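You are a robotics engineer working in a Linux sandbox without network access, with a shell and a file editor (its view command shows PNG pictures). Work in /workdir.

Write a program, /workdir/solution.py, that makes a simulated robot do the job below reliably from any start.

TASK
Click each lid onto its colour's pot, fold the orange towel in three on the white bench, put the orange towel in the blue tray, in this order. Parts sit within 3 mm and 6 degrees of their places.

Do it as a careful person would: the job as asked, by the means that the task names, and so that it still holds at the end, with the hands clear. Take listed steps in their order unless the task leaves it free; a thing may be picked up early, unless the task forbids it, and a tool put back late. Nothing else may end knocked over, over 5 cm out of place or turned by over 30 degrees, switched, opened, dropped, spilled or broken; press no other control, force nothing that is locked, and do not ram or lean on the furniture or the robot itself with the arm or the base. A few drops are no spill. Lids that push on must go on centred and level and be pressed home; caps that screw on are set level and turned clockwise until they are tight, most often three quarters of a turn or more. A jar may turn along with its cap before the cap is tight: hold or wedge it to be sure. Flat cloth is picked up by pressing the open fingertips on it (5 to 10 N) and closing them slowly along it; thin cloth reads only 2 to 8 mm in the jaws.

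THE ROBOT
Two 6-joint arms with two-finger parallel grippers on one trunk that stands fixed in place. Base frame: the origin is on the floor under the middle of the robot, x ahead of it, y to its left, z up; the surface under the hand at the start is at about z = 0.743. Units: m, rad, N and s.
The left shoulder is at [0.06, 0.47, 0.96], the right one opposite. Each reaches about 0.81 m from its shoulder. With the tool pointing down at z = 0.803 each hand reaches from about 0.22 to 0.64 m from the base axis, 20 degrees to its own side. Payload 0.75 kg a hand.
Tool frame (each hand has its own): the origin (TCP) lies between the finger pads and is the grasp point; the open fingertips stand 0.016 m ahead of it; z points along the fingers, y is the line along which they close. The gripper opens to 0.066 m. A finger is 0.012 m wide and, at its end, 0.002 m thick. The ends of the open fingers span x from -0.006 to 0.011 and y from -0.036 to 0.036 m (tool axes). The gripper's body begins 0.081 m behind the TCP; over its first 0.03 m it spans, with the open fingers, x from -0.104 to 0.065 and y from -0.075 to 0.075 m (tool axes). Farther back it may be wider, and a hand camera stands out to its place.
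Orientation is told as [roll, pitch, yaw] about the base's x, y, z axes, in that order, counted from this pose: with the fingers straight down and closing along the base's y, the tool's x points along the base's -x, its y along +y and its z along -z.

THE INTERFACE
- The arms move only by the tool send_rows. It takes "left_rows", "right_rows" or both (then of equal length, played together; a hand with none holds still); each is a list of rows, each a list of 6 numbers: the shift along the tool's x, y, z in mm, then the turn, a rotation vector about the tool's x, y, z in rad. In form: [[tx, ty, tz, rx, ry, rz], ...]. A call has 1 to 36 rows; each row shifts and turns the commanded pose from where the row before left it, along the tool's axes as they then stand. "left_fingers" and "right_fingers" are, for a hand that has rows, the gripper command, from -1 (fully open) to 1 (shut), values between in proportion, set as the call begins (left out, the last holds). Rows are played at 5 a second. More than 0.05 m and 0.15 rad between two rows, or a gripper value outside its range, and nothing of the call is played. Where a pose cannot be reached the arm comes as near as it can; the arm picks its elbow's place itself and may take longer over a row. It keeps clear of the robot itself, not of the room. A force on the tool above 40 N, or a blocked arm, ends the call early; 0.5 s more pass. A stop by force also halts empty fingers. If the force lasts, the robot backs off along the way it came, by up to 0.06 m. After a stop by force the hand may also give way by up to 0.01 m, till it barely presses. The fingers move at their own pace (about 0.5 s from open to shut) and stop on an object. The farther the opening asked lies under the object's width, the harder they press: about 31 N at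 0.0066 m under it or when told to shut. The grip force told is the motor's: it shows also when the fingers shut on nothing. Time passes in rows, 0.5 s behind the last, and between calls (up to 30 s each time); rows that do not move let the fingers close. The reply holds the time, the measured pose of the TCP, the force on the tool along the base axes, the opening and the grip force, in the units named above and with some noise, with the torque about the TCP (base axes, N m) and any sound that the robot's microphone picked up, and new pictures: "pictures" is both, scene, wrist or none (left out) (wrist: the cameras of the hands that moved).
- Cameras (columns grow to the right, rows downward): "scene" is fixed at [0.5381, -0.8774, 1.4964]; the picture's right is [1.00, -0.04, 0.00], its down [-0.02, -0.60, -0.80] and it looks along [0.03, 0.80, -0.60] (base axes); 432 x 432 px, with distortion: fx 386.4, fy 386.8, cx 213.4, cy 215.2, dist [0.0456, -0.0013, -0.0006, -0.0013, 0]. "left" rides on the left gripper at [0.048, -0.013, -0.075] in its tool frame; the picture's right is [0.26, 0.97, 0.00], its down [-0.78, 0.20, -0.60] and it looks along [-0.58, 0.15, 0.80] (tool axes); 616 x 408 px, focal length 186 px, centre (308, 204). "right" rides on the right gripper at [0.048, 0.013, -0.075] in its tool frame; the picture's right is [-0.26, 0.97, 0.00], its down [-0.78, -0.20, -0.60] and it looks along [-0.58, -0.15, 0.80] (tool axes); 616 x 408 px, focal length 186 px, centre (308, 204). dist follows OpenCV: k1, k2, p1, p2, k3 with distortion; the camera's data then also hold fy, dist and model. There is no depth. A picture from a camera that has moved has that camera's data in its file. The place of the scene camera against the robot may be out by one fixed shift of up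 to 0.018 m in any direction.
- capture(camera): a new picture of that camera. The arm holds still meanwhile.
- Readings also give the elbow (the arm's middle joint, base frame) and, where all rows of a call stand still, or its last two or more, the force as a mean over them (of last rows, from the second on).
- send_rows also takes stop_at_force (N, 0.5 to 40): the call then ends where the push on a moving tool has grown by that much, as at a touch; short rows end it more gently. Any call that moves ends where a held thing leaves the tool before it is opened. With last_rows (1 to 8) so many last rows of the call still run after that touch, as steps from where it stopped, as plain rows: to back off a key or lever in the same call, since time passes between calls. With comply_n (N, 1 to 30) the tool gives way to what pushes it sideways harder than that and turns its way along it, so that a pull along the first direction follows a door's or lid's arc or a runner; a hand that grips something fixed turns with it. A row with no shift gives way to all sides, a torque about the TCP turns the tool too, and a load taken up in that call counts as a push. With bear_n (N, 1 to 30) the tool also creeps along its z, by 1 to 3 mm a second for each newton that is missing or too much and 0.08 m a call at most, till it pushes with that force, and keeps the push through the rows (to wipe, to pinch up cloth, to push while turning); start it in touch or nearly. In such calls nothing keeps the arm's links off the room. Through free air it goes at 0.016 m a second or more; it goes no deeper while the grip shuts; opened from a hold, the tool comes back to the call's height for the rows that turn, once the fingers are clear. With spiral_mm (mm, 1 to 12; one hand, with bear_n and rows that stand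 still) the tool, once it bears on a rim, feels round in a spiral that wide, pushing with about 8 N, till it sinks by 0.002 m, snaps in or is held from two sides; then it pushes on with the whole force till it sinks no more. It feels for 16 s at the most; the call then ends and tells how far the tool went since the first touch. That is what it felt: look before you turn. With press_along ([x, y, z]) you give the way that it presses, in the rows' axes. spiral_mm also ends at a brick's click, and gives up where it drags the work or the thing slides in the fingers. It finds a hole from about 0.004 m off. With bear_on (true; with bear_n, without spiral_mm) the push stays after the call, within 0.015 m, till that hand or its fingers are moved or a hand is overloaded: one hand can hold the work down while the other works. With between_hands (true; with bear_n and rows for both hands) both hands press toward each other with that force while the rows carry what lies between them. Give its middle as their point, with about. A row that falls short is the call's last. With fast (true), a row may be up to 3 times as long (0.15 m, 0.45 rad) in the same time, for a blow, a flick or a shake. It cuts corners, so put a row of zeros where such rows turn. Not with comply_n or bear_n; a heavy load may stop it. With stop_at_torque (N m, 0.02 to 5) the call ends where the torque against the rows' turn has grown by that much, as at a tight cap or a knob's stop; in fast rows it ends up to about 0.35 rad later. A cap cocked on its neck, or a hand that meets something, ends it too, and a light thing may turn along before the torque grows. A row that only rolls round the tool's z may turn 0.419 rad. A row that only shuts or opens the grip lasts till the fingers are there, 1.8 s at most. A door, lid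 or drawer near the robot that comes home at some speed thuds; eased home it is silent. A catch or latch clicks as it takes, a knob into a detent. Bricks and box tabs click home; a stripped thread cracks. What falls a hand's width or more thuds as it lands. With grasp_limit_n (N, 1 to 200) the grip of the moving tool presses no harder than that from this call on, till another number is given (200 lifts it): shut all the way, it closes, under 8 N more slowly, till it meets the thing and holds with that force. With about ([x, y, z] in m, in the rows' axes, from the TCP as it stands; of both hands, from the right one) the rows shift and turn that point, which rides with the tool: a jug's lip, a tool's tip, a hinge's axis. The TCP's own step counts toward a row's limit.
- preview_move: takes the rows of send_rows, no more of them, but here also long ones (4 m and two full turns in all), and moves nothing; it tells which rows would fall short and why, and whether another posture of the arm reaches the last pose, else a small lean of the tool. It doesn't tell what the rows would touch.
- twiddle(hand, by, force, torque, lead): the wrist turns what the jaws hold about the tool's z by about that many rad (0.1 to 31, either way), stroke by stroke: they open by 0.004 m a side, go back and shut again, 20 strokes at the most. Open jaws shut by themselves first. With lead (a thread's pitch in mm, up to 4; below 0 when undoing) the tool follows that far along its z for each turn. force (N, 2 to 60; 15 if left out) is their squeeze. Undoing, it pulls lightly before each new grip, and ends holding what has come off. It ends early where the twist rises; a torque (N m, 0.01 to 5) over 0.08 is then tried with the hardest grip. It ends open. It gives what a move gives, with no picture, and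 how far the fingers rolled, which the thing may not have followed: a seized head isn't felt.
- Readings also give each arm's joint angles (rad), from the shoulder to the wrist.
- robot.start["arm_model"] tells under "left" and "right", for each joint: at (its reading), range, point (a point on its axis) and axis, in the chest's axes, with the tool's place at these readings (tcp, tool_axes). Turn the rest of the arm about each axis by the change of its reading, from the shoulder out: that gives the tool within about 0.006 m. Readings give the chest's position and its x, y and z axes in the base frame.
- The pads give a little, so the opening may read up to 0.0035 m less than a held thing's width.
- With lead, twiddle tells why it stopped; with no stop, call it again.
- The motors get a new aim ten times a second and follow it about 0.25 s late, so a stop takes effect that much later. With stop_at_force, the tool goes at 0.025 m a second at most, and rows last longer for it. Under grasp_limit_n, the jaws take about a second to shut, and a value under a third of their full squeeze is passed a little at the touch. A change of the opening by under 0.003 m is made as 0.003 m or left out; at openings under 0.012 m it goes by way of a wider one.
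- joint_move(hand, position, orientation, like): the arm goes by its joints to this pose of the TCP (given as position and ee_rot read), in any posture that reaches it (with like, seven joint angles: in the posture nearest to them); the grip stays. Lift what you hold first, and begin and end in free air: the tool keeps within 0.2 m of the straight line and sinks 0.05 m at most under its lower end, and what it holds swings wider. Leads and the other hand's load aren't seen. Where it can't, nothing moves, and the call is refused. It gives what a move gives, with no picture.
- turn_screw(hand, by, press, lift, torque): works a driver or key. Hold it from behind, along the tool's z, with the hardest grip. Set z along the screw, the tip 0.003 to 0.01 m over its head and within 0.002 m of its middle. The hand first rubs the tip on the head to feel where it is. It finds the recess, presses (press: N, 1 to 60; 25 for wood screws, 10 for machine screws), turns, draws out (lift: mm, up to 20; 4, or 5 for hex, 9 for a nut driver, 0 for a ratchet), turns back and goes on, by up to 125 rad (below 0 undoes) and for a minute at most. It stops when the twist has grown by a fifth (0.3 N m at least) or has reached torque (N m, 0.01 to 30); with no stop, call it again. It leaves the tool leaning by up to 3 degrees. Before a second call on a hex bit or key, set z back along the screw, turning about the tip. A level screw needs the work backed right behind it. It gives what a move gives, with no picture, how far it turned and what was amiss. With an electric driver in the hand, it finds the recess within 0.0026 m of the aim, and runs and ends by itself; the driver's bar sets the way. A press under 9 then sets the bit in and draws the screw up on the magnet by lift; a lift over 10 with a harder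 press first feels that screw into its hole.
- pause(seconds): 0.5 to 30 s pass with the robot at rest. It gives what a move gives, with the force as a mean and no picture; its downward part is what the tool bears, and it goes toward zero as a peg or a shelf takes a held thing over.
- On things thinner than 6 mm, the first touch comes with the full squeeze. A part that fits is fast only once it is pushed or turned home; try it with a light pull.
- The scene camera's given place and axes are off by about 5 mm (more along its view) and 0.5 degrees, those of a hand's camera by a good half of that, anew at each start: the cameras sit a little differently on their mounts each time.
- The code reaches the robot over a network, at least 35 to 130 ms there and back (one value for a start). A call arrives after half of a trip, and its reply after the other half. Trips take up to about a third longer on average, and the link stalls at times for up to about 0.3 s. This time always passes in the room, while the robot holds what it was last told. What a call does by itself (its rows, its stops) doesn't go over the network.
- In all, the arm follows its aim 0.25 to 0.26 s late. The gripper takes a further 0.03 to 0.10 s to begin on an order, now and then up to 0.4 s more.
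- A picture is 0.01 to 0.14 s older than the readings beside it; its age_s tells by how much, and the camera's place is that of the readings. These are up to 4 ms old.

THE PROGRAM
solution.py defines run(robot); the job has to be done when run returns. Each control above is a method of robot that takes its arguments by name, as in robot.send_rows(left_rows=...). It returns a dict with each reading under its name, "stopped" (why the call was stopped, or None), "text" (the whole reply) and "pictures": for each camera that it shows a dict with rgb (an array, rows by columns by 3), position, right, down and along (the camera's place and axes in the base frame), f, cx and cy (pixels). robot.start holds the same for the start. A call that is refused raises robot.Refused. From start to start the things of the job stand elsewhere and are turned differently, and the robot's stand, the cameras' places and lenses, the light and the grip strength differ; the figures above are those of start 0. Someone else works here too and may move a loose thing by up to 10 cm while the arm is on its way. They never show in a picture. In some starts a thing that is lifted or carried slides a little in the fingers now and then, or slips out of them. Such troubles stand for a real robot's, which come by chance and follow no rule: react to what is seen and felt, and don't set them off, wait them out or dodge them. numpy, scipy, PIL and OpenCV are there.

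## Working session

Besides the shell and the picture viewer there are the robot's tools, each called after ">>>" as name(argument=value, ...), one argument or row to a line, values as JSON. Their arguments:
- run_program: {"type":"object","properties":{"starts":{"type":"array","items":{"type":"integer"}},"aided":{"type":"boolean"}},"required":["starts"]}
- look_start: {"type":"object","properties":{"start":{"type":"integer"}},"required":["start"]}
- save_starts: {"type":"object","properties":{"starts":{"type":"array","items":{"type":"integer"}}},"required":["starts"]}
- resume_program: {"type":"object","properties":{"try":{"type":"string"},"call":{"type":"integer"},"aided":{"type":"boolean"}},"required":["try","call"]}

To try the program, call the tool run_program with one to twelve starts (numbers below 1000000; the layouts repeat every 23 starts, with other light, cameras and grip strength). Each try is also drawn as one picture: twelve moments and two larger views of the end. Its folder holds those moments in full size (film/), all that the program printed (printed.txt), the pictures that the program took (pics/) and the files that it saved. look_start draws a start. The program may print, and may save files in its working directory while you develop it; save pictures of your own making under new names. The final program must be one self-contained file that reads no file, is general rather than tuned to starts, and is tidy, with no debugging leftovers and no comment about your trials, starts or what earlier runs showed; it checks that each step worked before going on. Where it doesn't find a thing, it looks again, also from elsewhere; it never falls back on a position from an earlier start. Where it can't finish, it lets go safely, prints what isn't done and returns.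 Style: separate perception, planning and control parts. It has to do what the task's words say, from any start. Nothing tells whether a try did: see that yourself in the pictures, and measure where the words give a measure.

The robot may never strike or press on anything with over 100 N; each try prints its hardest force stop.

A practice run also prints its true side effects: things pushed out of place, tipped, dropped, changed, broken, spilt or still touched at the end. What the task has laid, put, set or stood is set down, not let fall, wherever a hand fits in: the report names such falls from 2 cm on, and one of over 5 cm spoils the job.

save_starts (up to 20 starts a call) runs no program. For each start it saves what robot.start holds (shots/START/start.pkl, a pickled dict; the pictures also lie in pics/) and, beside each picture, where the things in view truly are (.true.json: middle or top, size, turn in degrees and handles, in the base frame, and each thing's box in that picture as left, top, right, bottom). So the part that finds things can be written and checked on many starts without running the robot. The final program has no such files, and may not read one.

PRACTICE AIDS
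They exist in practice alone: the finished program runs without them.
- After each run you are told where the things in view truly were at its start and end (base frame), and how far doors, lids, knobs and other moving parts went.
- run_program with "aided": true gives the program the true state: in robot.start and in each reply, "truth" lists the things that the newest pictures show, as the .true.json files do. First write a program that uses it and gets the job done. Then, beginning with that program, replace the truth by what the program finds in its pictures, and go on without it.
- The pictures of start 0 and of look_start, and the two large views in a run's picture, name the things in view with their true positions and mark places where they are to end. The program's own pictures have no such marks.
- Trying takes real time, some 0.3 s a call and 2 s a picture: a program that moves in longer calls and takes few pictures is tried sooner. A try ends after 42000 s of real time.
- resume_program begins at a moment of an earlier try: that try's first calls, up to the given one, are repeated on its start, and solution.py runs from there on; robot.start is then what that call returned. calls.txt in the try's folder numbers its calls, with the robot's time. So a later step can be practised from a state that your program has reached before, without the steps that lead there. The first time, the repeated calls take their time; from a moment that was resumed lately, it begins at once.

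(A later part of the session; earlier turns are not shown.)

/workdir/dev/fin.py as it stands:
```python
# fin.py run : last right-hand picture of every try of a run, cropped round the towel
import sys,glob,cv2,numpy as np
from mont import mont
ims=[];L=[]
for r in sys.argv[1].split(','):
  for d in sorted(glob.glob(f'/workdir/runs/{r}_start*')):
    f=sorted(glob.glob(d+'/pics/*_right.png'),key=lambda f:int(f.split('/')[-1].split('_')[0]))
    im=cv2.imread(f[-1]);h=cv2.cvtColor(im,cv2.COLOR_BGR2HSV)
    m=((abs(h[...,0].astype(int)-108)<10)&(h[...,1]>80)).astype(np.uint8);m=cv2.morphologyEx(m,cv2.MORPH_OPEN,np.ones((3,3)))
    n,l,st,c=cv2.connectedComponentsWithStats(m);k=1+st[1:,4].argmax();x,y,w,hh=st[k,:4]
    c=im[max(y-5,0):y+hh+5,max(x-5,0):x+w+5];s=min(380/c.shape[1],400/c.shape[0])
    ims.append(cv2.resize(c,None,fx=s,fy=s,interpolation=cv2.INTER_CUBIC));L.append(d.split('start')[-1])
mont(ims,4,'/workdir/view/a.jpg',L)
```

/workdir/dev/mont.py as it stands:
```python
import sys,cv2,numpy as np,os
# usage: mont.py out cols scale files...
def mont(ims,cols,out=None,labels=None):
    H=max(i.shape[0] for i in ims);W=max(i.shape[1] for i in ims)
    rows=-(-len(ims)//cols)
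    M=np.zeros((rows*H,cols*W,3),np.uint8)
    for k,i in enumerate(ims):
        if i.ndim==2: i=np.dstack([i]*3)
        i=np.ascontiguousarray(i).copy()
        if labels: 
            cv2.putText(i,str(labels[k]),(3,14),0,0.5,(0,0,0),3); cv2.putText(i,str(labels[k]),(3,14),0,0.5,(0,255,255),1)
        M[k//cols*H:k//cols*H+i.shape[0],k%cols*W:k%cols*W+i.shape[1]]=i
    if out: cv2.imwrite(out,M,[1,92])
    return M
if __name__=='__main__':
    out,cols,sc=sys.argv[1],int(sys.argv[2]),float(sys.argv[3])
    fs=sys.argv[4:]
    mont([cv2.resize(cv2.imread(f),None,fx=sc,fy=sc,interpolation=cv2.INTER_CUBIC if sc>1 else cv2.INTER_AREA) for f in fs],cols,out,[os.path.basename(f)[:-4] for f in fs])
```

```bash
cd /workdir; cat dev/probe.py dev/exp14.py; cd dev; python fin.py 060; awk '{printf "%s:%s%s ", $1,$2,substr($4,1,1)}' ../runs/060_start353/calls.txt; ls ../runs/060_start353/pics | grep png | tr '\n' ' '
```

```text
def run(robot):
    print([l for l in robot.start["text"].split("\n") if not l.startswith(("left_","right_","chest"))][:6], robot.start.get("left_force"), robot.start.get("left_position"))
    for cam in ("scene","left"):
        r=robot.capture(camera=cam)
        print([(t["name"][:6],t.get("middle")) for t in r["truth"] if "pot" in t["name"]])
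TowelJob.run=lambda s:None
1:0.1c 2:4.0s 3:4.1c 4:4.3c 5:4.4c 6:8.0s 7:8.1c 8:11.5s 9:14.8s 10:14.9c 11:15.0c 12:18.0s 13:18.1c 14:18.4c 15:19.6c 16:23.3s 17:26.2s 18:26.3c 19:29.8s 20:29.9c 21:31.2s 22:32.4s 23:33.4s 24:34.5s 25:34.6c 26:35.8s 27:37.0s 28:39.8s 29:39.9c 30:42.0s 31:43.0s 32:44.0s 33:45.2s 34:47.8s 35:48.8s 36:49.9s 37:51.5s 38:52.9s 39:55.4s 40:55.5c 41:56.8s 42:58.0s 43:59.0s 44:60.1s 45:60.2c 46:61.4s 47:62.6s 48:65.6s 49:65.8c 50:67.8s 51:68.8s 52:69.9s 53:71.1s 54:73.7s 55:74.7s 56:75.7s 57:76.9s 58:78.3s 59:80.0s 60:80.1c 61:82.2s 62:83.2s 63:84.3s 64:85.5s 65:86.5s 66:87.5s 67:88.9s 68:92.2s 69:92.3c 70:93.6s 71:94.9s 72:95.9s 73:96.9s 74:97.0c 75:98.2s 76:99.5s 77:103.3s 78:103.4c 79:105.3s 80:106.3s 81:107.4s 82:108.6s 83:111.3s 84:112.3s 85:113.3s 86:114.9s 87:116.3s 88:118.0s 89:118.1c 90:120.3s 91:121.3s 92:122.3s 93:123.5s 94:124.6s 95:125.6s 96:126.6s 97:128.0s 98:129.7s 99:129.8c 100:131.9s 101:132.9s 102:134.0s 103:135.2s 104:136.4s 105:137.8s 106:138.6s 107:141.1s 108:142.5s 109:142.6c 110:145.7s 111:145.8c 112:149.5s 113:149.6c 114:150.9s 115:152.1s 116:153.1s 117:154.1s 118:154.2c 119:155.5s 120:156.7s 121:159.9s 122:160.0c 123:161.9s 124:162.9s 125:163.9s 126:165.2s 127:167.8s 128:168.8s 129:169.8s 130:171.8s 131:173.3s 132:174.9s 133:175.0c 134:177.2s 135:178.3s 136:179.3s 137:180.5s 138:181.5s 139:182.5s 140:183.9s 141:184.1c 142:184.7c 143:187.6s 144:187.7c 145:190.5s 146:190.6c 147:192.9s 148:193.9s 149:194.9s 150:196.1s 151:197.3s 152:198.7s 153:199.7s 154:201.8s 155:203.2s 156:203.3c 157:206.3s 158:206.4c 159:209.2s 160:209.3c 161:211.4s 162:212.4s 163:213.4s 164:214.6s 165:215.8s 166:217.1s 167:218.1s 168:220.1s 169:221.5s 170:221.6c 171:224.6s 172:224.7c 173:228.5s 174:228.7c 175:230.9s 176:231.0c 177:232.3s 178:233.5s 179:234.5s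 180:235.6s 181:235.7c 182:237.0s 183:238.2s 184:241.8s 185:241.9c 186:242.7c 187:246.9s 188:247.0c 189:251.3s 190:251.4c 191:253.4s 192:254.4s 193:255.4s 194:256.6s 195:259.3s 196:260.3s 197:261.3s 198:262.3s 199:263.8s 200:265.7s 201:265.8c 202:268.0s 203:269.1s 204:270.1s 205:271.3s 206:272.3s 207:273.3s 208:274.3s 209:275.7s 210:275.8c 211:278.8s 212:278.9c 213:282.4s 214:282.5c 215:282.7c 216:282.9c 217:283.1c 218:286.8s 219:286.9c 220:290.2s 221:290.4c 222:292.7s 223:292.8c 224:295.6s 225:295.7c 226:300.3s 227:300.4c 228:300.6c 229:300.8c 230:301.4c 231:306.3s 232:306.4c 233:307.1c 234:307.3c 235:307.5c 236:310.5s 237:310.6c 238:314.0s 239:314.1c 240:316.4s 241:316.5c 242:319.3s 243:319.4c 244:324.0s 245:324.1c 246:324.3c 247:324.5c 248:325.2c 249:330.0s 250:330.1c 251:330.8c 252:331.0c 253:331.1c 254:334.1s 255:334.2c 256:337.6s 257:337.7c 258:340.1s 259:340.2c 260:342.9s 261:343.0c 262:347.6s 263:347.7c 264:347.9c 265:348.1c 266:348.7c 267:353.5s 268:353.6c 269:357.2s 000_left.png 000_right.png 000_scene.png 001_scene.png 003_scene.png 004_left.png 005_right.png 007_left.png 011_right.png 012_right.png 015_right.png 016_left.png 017_scene.png 021_left.png 023_left.png 029_left.png 034_left.png 048_left.png 053_left.png 058_left.png 072_left.png 083_left.png 088_left.png 093_left.png 107_left.png 118_left.png 130_left.png 132_left.png 135_left.png 140_left.png 145_left.png 157_left.png 166_left.png 167_scene.png 169_left.png 171_left.png 182_left.png 185_left.png 187_left.png 198_left.png 200_left.png 202_left.png 205_left.png 210_left.png 214_left.png 215_left.png 218_left.png 220_left.png 232_left.png 242_left.png 244_left.png 246_left.png 247_left.png 248_scene.png 249_right.png 251_left.png 253_left.png 255_left.png 257_left.png 260_left.png 261_scene.png 262_left.png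 263_scene.png 265_left.png 266_left.png 267_scene.png 268_right.png 270_left.png 272_left.png 274_left.png 276_left.png 279_left.png 280_scene.png 281_left.png 282_scene.png 284_left.png 285_left.png 286_scene.png 287_right.png 289_left.png 291_left.png 293_left.png 295_left.png 297_left.png 298_scene.png 299_left.png 300_scene.png 302_left.png 
```

```bash
cd /workdir && ls && ls src dev && wc -l src/*.py solution.py && cat build.sh
```

```text
__pycache__
build.sh
dev
final_049.py
final_054.py
final_060.py
pics
runs
shots
solution.py
src
src_020
src_v1
src_v2
start0
view
dev:
basic.py
blockgeo.py
cal.pkl
ed.py
exp1.py
exp10.py
exp11.py
exp12.py
exp13.py
exp14.py
exp15.py
exp16.py
exp2.py
exp3.py
exp4.py
exp5.py
exp6.py
exp7.py
exp8.py
exp9.py
fin.py
fing.py
fing2.py
fitkin.py
fric.py
hues.py
lib.py
lint.py
mont.py
montage.py
old_fit.py
plot.py
probe.py
pv.py
queue.json
scn.py
smoke.py
stiff.py
t.py
t2.py
t_342.py
t_342b.py
t_342c.py
t_342d.py
t_342e.py
t_342f.py
t_342g.py
t_342h.py
t_bench.py
t_bench2.py
t_cal.py
t_cal2.py
t_cal3.py
t_expo.py
t_first.py
t_fold.py
t_geo.py
t_gripdur.py
t_hang.py
t_hem.py
t_hook.py
t_ideal.py
t_inner.py
t_job.py
t_lay.py
t_lean.py
t_lens.py
t_lid.py
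t_lift.py
t_miss.py
t_model.py
t_plan.py
t_play.py
t_recal.py
t_replay.py
t_resee.py
t_seq.py
t_spot.py
t_start.py
t_stow.py
t_stripe.py
t_towel.py
t_track.py
t_track2.py
t_tray.py
t_tw0.py
t_white.py
tab.py
towel_trace.py
towels.pkl
trace.py
tv.py
tw.py
tw2.py

src:
00_head.py
10_kinematics.py
20_camera.py
30_fitting.py
40_things.py
43_towel.py
45_survey.py
55_planning.py
57_cloth_planning.py
60_control.py
65_lookout.py
70_lids.py
75_hands.py
90_run.py
    36 src/00_head.py
   159 src/10_kinematics.py
   129 src/20_camera.py
   160 src/30_fitting.py
   213 src/40_things.py
   241 src/43_towel.py
    95 src/45_survey.py
   134 src/55_planning.py
   230 src/57_cloth_planning.py
   231 src/60_control.py
    94 src/65_lookout.py
   278 src/70_lids.py
   234 src/75_hands.py
    17 src/90_run.py
  2251 solution.py
  4502 total
#!/bin/bash
# build.sh [final]
cd /workdir
if [ "$1" = final ]; then cat src/*.py > solution.py; else cat src/*.py dev/trace.py dev/towel_trace.py "$@" > solution.py; fi
python -m py_compile solution.py && python -m pyflakes solution.py 2>/dev/null | grep -v TAP | head
```

View /workdir/view/a.jpg

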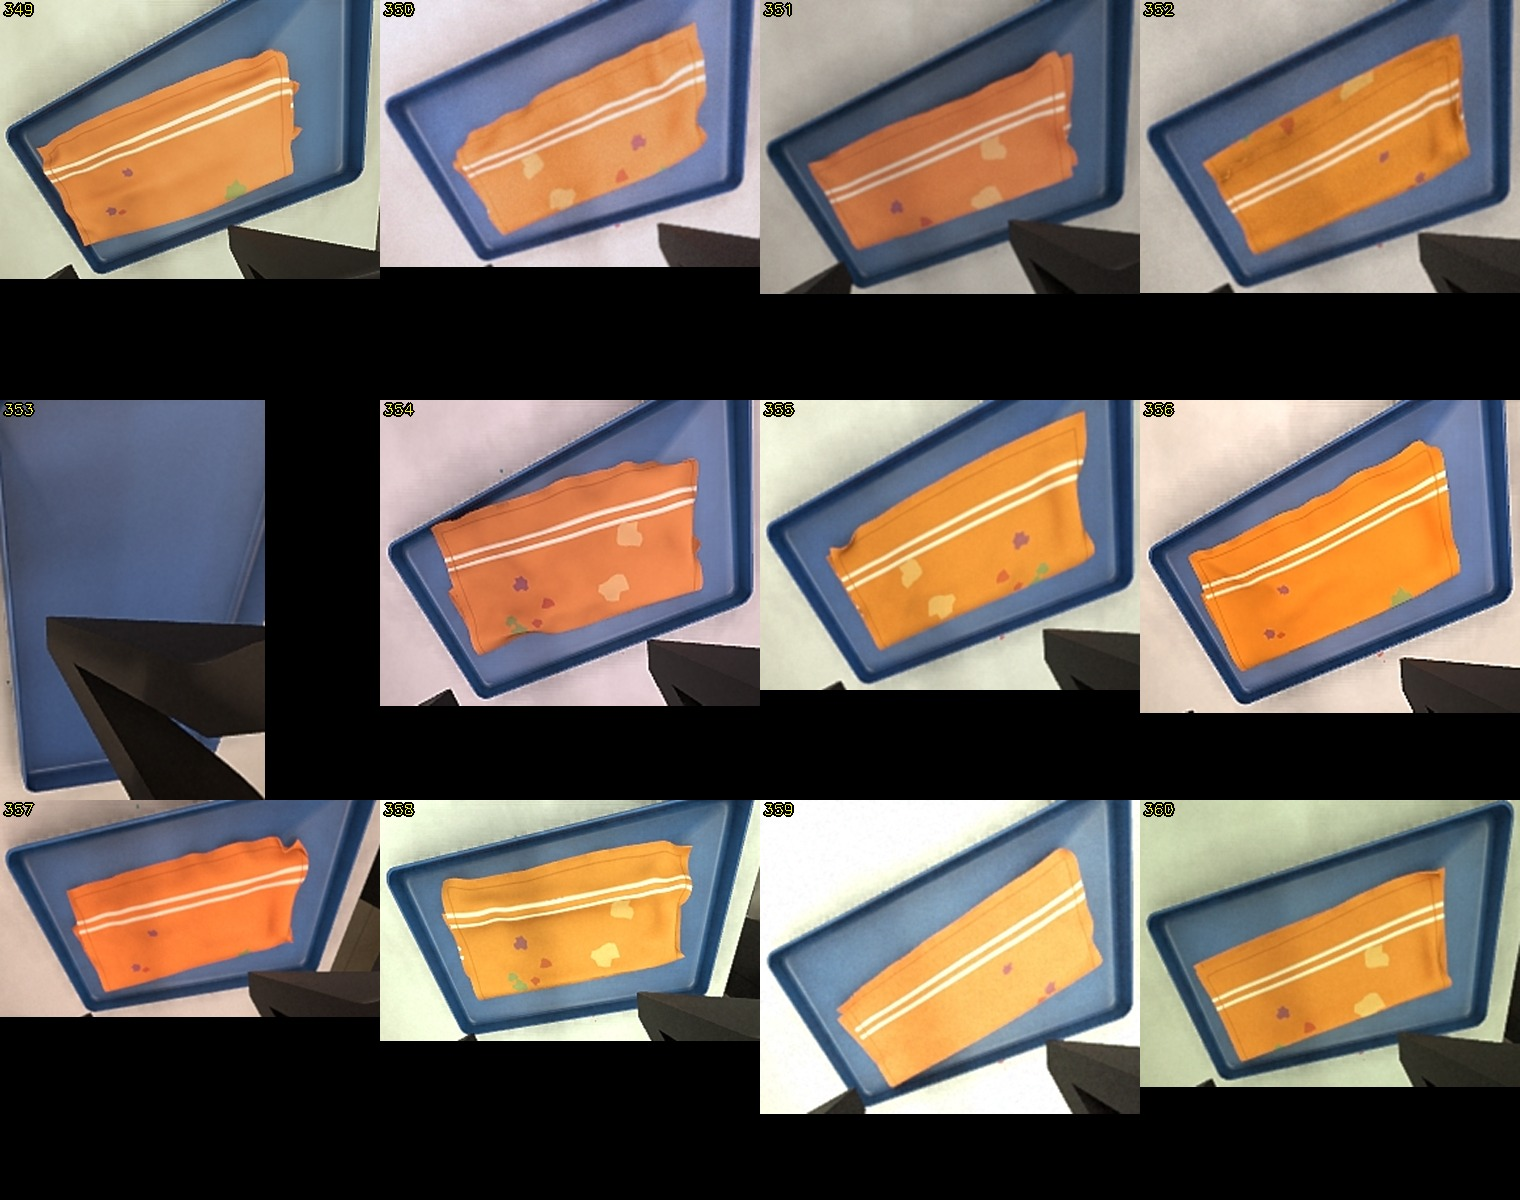

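```bash
cd /workdir && cat src/70_lids.py src/90_run.py
```

```text
# ======================================================================================
# Control: the lids
# ======================================================================================

class LidJob:
    """Clicks each lid onto the pot of its colour.

    A lid fits more closely than the arm can aim. So it is hooked on: tipped with its near side low, slid
    forward till that side meets the pot, which centres it, and then levelled and pushed down.

    A block that stands too far away is slid near by its middle pot, and back again. Fingers on a closed pot
    would lever its lid off, so that pot comes last.
    """

    GRIP_HEIGHT, SQUEEZE, TIPPED = 0.0045, 0.036, 0.2
    EASY_REACH, LONG_REACH, FULL_REACH = 0.675, 0.685, 0.73
    HOOK = ((-0.007, 0.011, TIPPED), (-0.007, -0.0015, TIPPED), (0.0015, -0.003, 0.15), (0.0015, -0.005, 0.0),
            (0.0, -0.009, 0.0))

    def __init__(self, lookout):
        self.lookout, self.rig, self.survey, self.arm = lookout, lookout.rig, lookout.survey, lookout.rig.left
        self.pots, self.places = {}, {}
        self.on, self.clicked = set(), set()
        self.tilt, self.drawn = 0.0, np.zeros(3)

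    def run(self):
        names = set(LID_COLOURS)
        self.find_block()
        self.cap_all(names - {self.middle}, self.EASY_REACH)
        self.slide_block_back()
        self.cap_all(names, self.LONG_REACH + 0.02)
        if self.waiting(names):
            raise Unfinished("these lids are not clicked on: " + ", ".join(self.waiting(names)))

    @property
    def middle(self):
        """The colour of the middle pot."""
        return min(self.pots, key=self.pots.get)

    def way_to(self, name):
        return at_height(self.rim(name) - self.arm.kinematics.shoulder, 0)

    def reach_to(self, name):
        return float(np.linalg.norm(self.way_to(name)))

    def waiting(self, names):
        """Those of the colours that are still to be done, the nearest pot first."""
        return sorted(names - self.clicked, key=self.reach_to)

    def cap_all(self, names, reach):
        """Does the pots of these colours; the block is drawn near for any that is beyond the given reach."""
        for _ in range(4):
            for name in self.waiting(names):
                if self.reach_to(name) > reach and name not in self.on:
                    farthest = self.way_to(self.waiting(names)[-1])
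                    self.slide_block(unit(farthest) * (self.EASY_REACH - 0.02) - farthest)
                self.cap(name)
                self.mend()
            self.find_block()
            if not self.waiting(names):
                return

    def slide_block_back(self):
        """Slides the block to where it stood, but keeps the middle pot within reach."""
        for _ in range(2):
            home = self.way_to(self.middle) - self.drawn
            shift = home * min(1.0, self.LONG_REACH / np.linalg.norm(home)) - self.way_to(self.middle)
            if self.drawn.any() and np.linalg.norm(shift) > 0.02:
                self.slide_block(shift)

    def slide_block(self, shift):
        """Slides the block by its middle pot or, where that is closed or out of reach, by the nearest open one."""
        arm, name = self.arm, self.middle
        if name in self.on or self.reach_to(name) > self.FULL_REACH:
            name = min(set(LID_COLOURS) - self.on, key=self.reach_to)
        self.hover(name, plan_tilt(self.survey, arm.kinematics, [self.rim(name)], self.TIPPED), opening=FULL_OPENING)
        block = self.track_block(self.lookout.look(arm))
        if not block:
            return self.find_block()
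        rim = self.rim(name, block)
        tool = plan_slide(self.survey, arm.kinematics, [rim, rim + shift])[0]
        tool = tool.shifted(rim - tool.place([0.006, 0, 0.001]))
        self.rig.settle(arm, tool.raised(0.02), 0.002)
        self.rig.go(arm, tool, free=False)
        self.rig.grip([arm], 0.0)
        self.rig.go(arm, tool.shifted(shift), speed=0.06, free=False)
        self.release()
        self.find_block()
        self.drawn = self.drawn + at_height(self.survey.pose("block").position - block.position, 0)

    def mend(self):
        """If a lid was heard to pop loose, presses the lids in turn, the nearest to the hand first, till one clicks."""
        for name in sorted(self.clicked, key=lambda name: distance(self.rim(name), self.arm.tip)):
            if self.rig.pops > 0 and self.reach_to(name) < self.FULL_REACH:
                self.rig.clicks = 0
                self.press(name)
                self.rig.pops -= self.rig.clicks
        self.rig.pops = 0

    def release(self):
        self.rig.go(self.arm, self.arm.pose, free=False)
        self.rig.grip([self.arm], FULL_OPENING)
        self.rig.go(self.arm, self.arm.goal.raised(0.04))

    def cap(self, name):
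        self.rig.clicks = 0
        try:
            if self.lift_off(name) or self.pick(name):
                self.put_on(name)
        finally:
            if self.arm.holds_lid:
                self.put_back(name)
        for _ in range(2):
            if name in self.on and not self.rig.clicks:
                self.press(name)
        if name in self.on and self.rig.clicks:
            self.clicked.add(name)

    def rim(self, name, block=None):
        return (block or self.survey.pose("block")).place(at_height(POT_SPOTS[self.pots[name]], POT_HEIGHT))

    def spot(self, picture, name, block):
        return spot_lid(picture, name, self.survey.pose("bench"), self.survey.pose("tray"), block)

    def note_lids(self, picture):
        """Remembers where the picture shows loose lids."""
        block = self.survey.pose("block") if "block" in self.survey else spot_block(picture, self.survey.bench_z)
        places = {name: self.spot(picture, name, block) for name in set(LID_COLOURS) - self.on}
        self.places.update({name: place for name, place in places.items() if place is not None})

    def find_block(self):
        for picture in self.lookout.pictures(self.arm):
            self.note_lids(picture)
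            guess = spot_block(picture, self.survey.bench_z)
            if guess and self.identify_block(self.lookout.look_around(self.arm, guess.position, 0.11)):
                return
        raise Unfinished("the pots were not found")

    def identify_block(self, picture):
        guess = spot_block(picture, self.survey.bench_z)
        pots = guess and assign_pots(picture, guess)
        fit = pots and fit_block(picture, guess, 0.012, {pots[name]: name for name in self.on})
        if fit:
            self.pots = pots
            self.rig.sight("block", picture, fit)
            self.on -= {name for name in self.on if shows_rim(picture, fit, pots[name])}
            self.clicked &= self.on
        return bool(fit)

    def track_block(self, picture):
        """The block in a close picture, if it still stands about where it stood."""
        lids = {self.pots[name]: name for name in self.on}
        fits = [fit_block(picture, self.survey.pose("block").shifted(shift), 0.006, lids, LEVEL)
                for shift in [np.zeros(3), *circle(0.006, 6)[0]]]
        return self.rig.sight("block", picture, cheapest((-fit.support.sum(), fit) for fit in fits if fit)[1])

    def find_lid(self, name):
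        if name not in self.places:
            for picture in self.lookout.pictures(self.arm):
                self.note_lids(picture)
                if name in self.places:
                    break
        return self.places.pop(name, None)

    def pick(self, name):
        arm = self.arm
        for attempt in (0, 0, 0, 1, 2, 3):
            place = self.find_lid(name)
            if place is None:
                return False
            self.tilt = plan_tilt(self.survey, arm.kinematics, [place, self.rim(name)], self.TIPPED)
            tool = easiest_yaw(self.survey, arm.kinematics, place, abs(self.tilt - 0.2 * attempt))[1]
            self.rig.travel({arm: tool.shifted(0.04 * UP - 0.025 * tool.axes[:, 2])}, opening=FULL_OPENING)
            picture = self.lookout.look(arm)
            seen = self.spot(picture, name, self.survey.pose("block"))
            lid = seen is not None and fit_lid(picture, name, Pose(seen, np.eye(3)), 0.01)
            if seen is not None:
                self.places[name] = seen
            if lid and distance(seen, place) < 0.035 and self.grasp(name, lid, picture, LEVEL):
                return True
        return False

    def lift_off(self, name):
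        """Takes up again a lid that lies on its pot without having clicked."""
        if name not in self.on:
            return False
        self.tilt = plan_tilt(self.survey, self.arm.kinematics, [self.rim(name)], self.TIPPED)
        self.hover(name, self.tilt, opening=FULL_OPENING)
        picture = self.lookout.look(self.arm)
        guess = Pose(self.rim(name, self.track_block(picture)) - UP * 0.006, np.eye(3))
        lid = fit_lid(picture, name, guess, 0.012, PERCHED)
        self.on.discard(name)
        return bool(lid) and distance(lid.position, guess.position) < 0.02 and self.grasp(name, lid, picture, PERCHED)

    def grasp(self, name, lid, picture, spread):
        """Takes a lid, unless a last look from just above it shows that it has moved."""
        arm = self.arm
        tool = easiest_yaw(self.survey, arm.kinematics, lid.position + UP * self.GRIP_HEIGHT, self.tilt,
                           hindrance=lambda option: 0.6 * clutter_under_fingers(picture, option))[1]
        self.rig.travel({arm: tool.raised(0.045)}, 0.05)
        self.rig.settle(arm, tool.raised(0.014), 0.002)
        again = fit_lid(self.rig.hand_picture(arm), name, lid, 0.008, spread)
        if again and distance(again.position, lid.position) < 0.007:
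            arm.load = tool.relative(Pose(lid.position, level_axes(tool)))
            if self.rig.go(arm, tool, free=False) and self.rig.grip([arm], self.SQUEEZE) and arm.holds_lid:
                return True
        self.rig.go(arm, tool.raised(0.003), opening=FULL_OPENING, rest=3, free=False)
        self.rig.go(arm, tool.raised(0.05), opening=FULL_OPENING)
        return False

    def hover(self, name, tilt, **options):
        """Goes to where the camera sees a pot's mouth clear of the fingers; gives the pose for working on it."""
        tool = easiest_yaw(self.survey, self.arm.kinematics, self.rim(name), tilt, self.TIPPED)[1]
        axes = tool.axes @ turn_y(-self.TIPPED)
        self.rig.travel({self.arm: Pose(tool.position + axes @ [-0.042, 0, -0.05], axes)}, 0.075, **options)
        return tool

    def put_back(self, name):
        tip = self.places[name] + UP * (self.GRIP_HEIGHT + 0.002)
        tool = easiest_yaw(self.survey, self.arm.kinematics, tip, self.tilt)[1]
        self.rig.travel({self.arm: tool}, 0.085, free=False)
        self.rig.grip([self.arm], FULL_OPENING)

    def put_on(self, name):
        arm = self.arm
        for _ in range(4):
            self.hover(name, self.tilt)
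            if not arm.holds_lid:
                return False
            picture = self.rig.hand_picture(arm)
            lid = fit_lid(picture, name, arm.pose.carry(arm.load), 0.007, IN_HAND)
            if not lid or lid.axes[2, 2] < np.cos(2.2 * self.TIPPED):
                return False
            grasp = lid.relative(arm.pose)
            block = self.track_block(picture.hiding(lid_mask(picture, lid, 0.002)))
            if not block:
                self.find_block()
            elif self.hook(name, Pose(self.rim(name, block), level_axes(arm.pose)), grasp):
                return True
        return False

    def hook(self, name, rim, grasp):
        """Sets the held lid over the rim and lets go of it; False, still holding it, if it doesn't go on."""
        arm = self.arm
        path = [rim.carry(Pose(np.array([ahead, 0, up]), turn_y(-tipped))).carry(grasp)
                for ahead, up, tipped in self.HOOK]
        self.rig.settle(arm, path[0])
        self.rig.go(arm, path[1].raised(-0.001), free=False)
        lag = 0.002 + np.clip(arm.pose.position[2] - path[1].position[2], 0, 0.004)
        self.rig.go(arm, *[pose.raised(-lag) for pose in path[1:]], speed=0.04, free=False)
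        if not self.rig.clicks:
            self.rig.go(arm, arm.pose.raised(path[-1].position[2] - arm.pose.position[2] - 0.01), free=False)
        if not (self.rig.clicks or arm.holds_lid and arm.pose.position[2] < path[-1].position[2] + 0.0055):
            return False
        self.on.add(name)
        self.release()
        return True

    def press(self, name):
        """Presses on the lid's middle with the shut fingertips, ever harder, till it clicks."""
        arm = self.arm
        tool = self.hover(name, plan_tilt(self.survey, arm.kinematics, [self.rim(name)]), opening=0.02)
        block = self.track_block(self.lookout.look(arm))
        if not block:
            return self.find_block()
        top = self.rim(name, block) + UP * (SEATED_LID_TOP - POT_HEIGHT)
        tool = tool.shifted(top - tool.place(FINGERTIP))
        self.rig.settle(arm, tool.raised(0.012), 0.002)
        self.rig.go(arm, tool, free=False)
        for force in (14, 22, 28, 33, 37, 40):
            if self.rig.clicks or np.linalg.norm(arm.force) > 35:
                break
            arm.push = -UP * force
            self.rig.go(arm, tool.raised(arm.pose.position[2] - tool.position[2] - 0.0005), free=False, rest=1)
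        arm.push = np.zeros(3)
        self.rig.go(arm, tool.raised(0.04))


# ======================================================================================
# The job
# ======================================================================================

def run(robot):
    rig = Rig(robot)
    lookout = Lookout(rig)
    steps = [("click each lid onto its pot", LidJob), ("fold the towel in three and put it in the tray", TowelJob)]
    try:
        lookout.begin()
        while steps:
            steps[0][1](lookout).run()
            steps.pop(0)
    except (Unfinished, robot.Refused) as trouble:
        print(f"Not done: {'; '.join(name for name, _ in steps)} ({trouble}).")
    if rig.has_moved:
        rig.park(*rig.arms)
```

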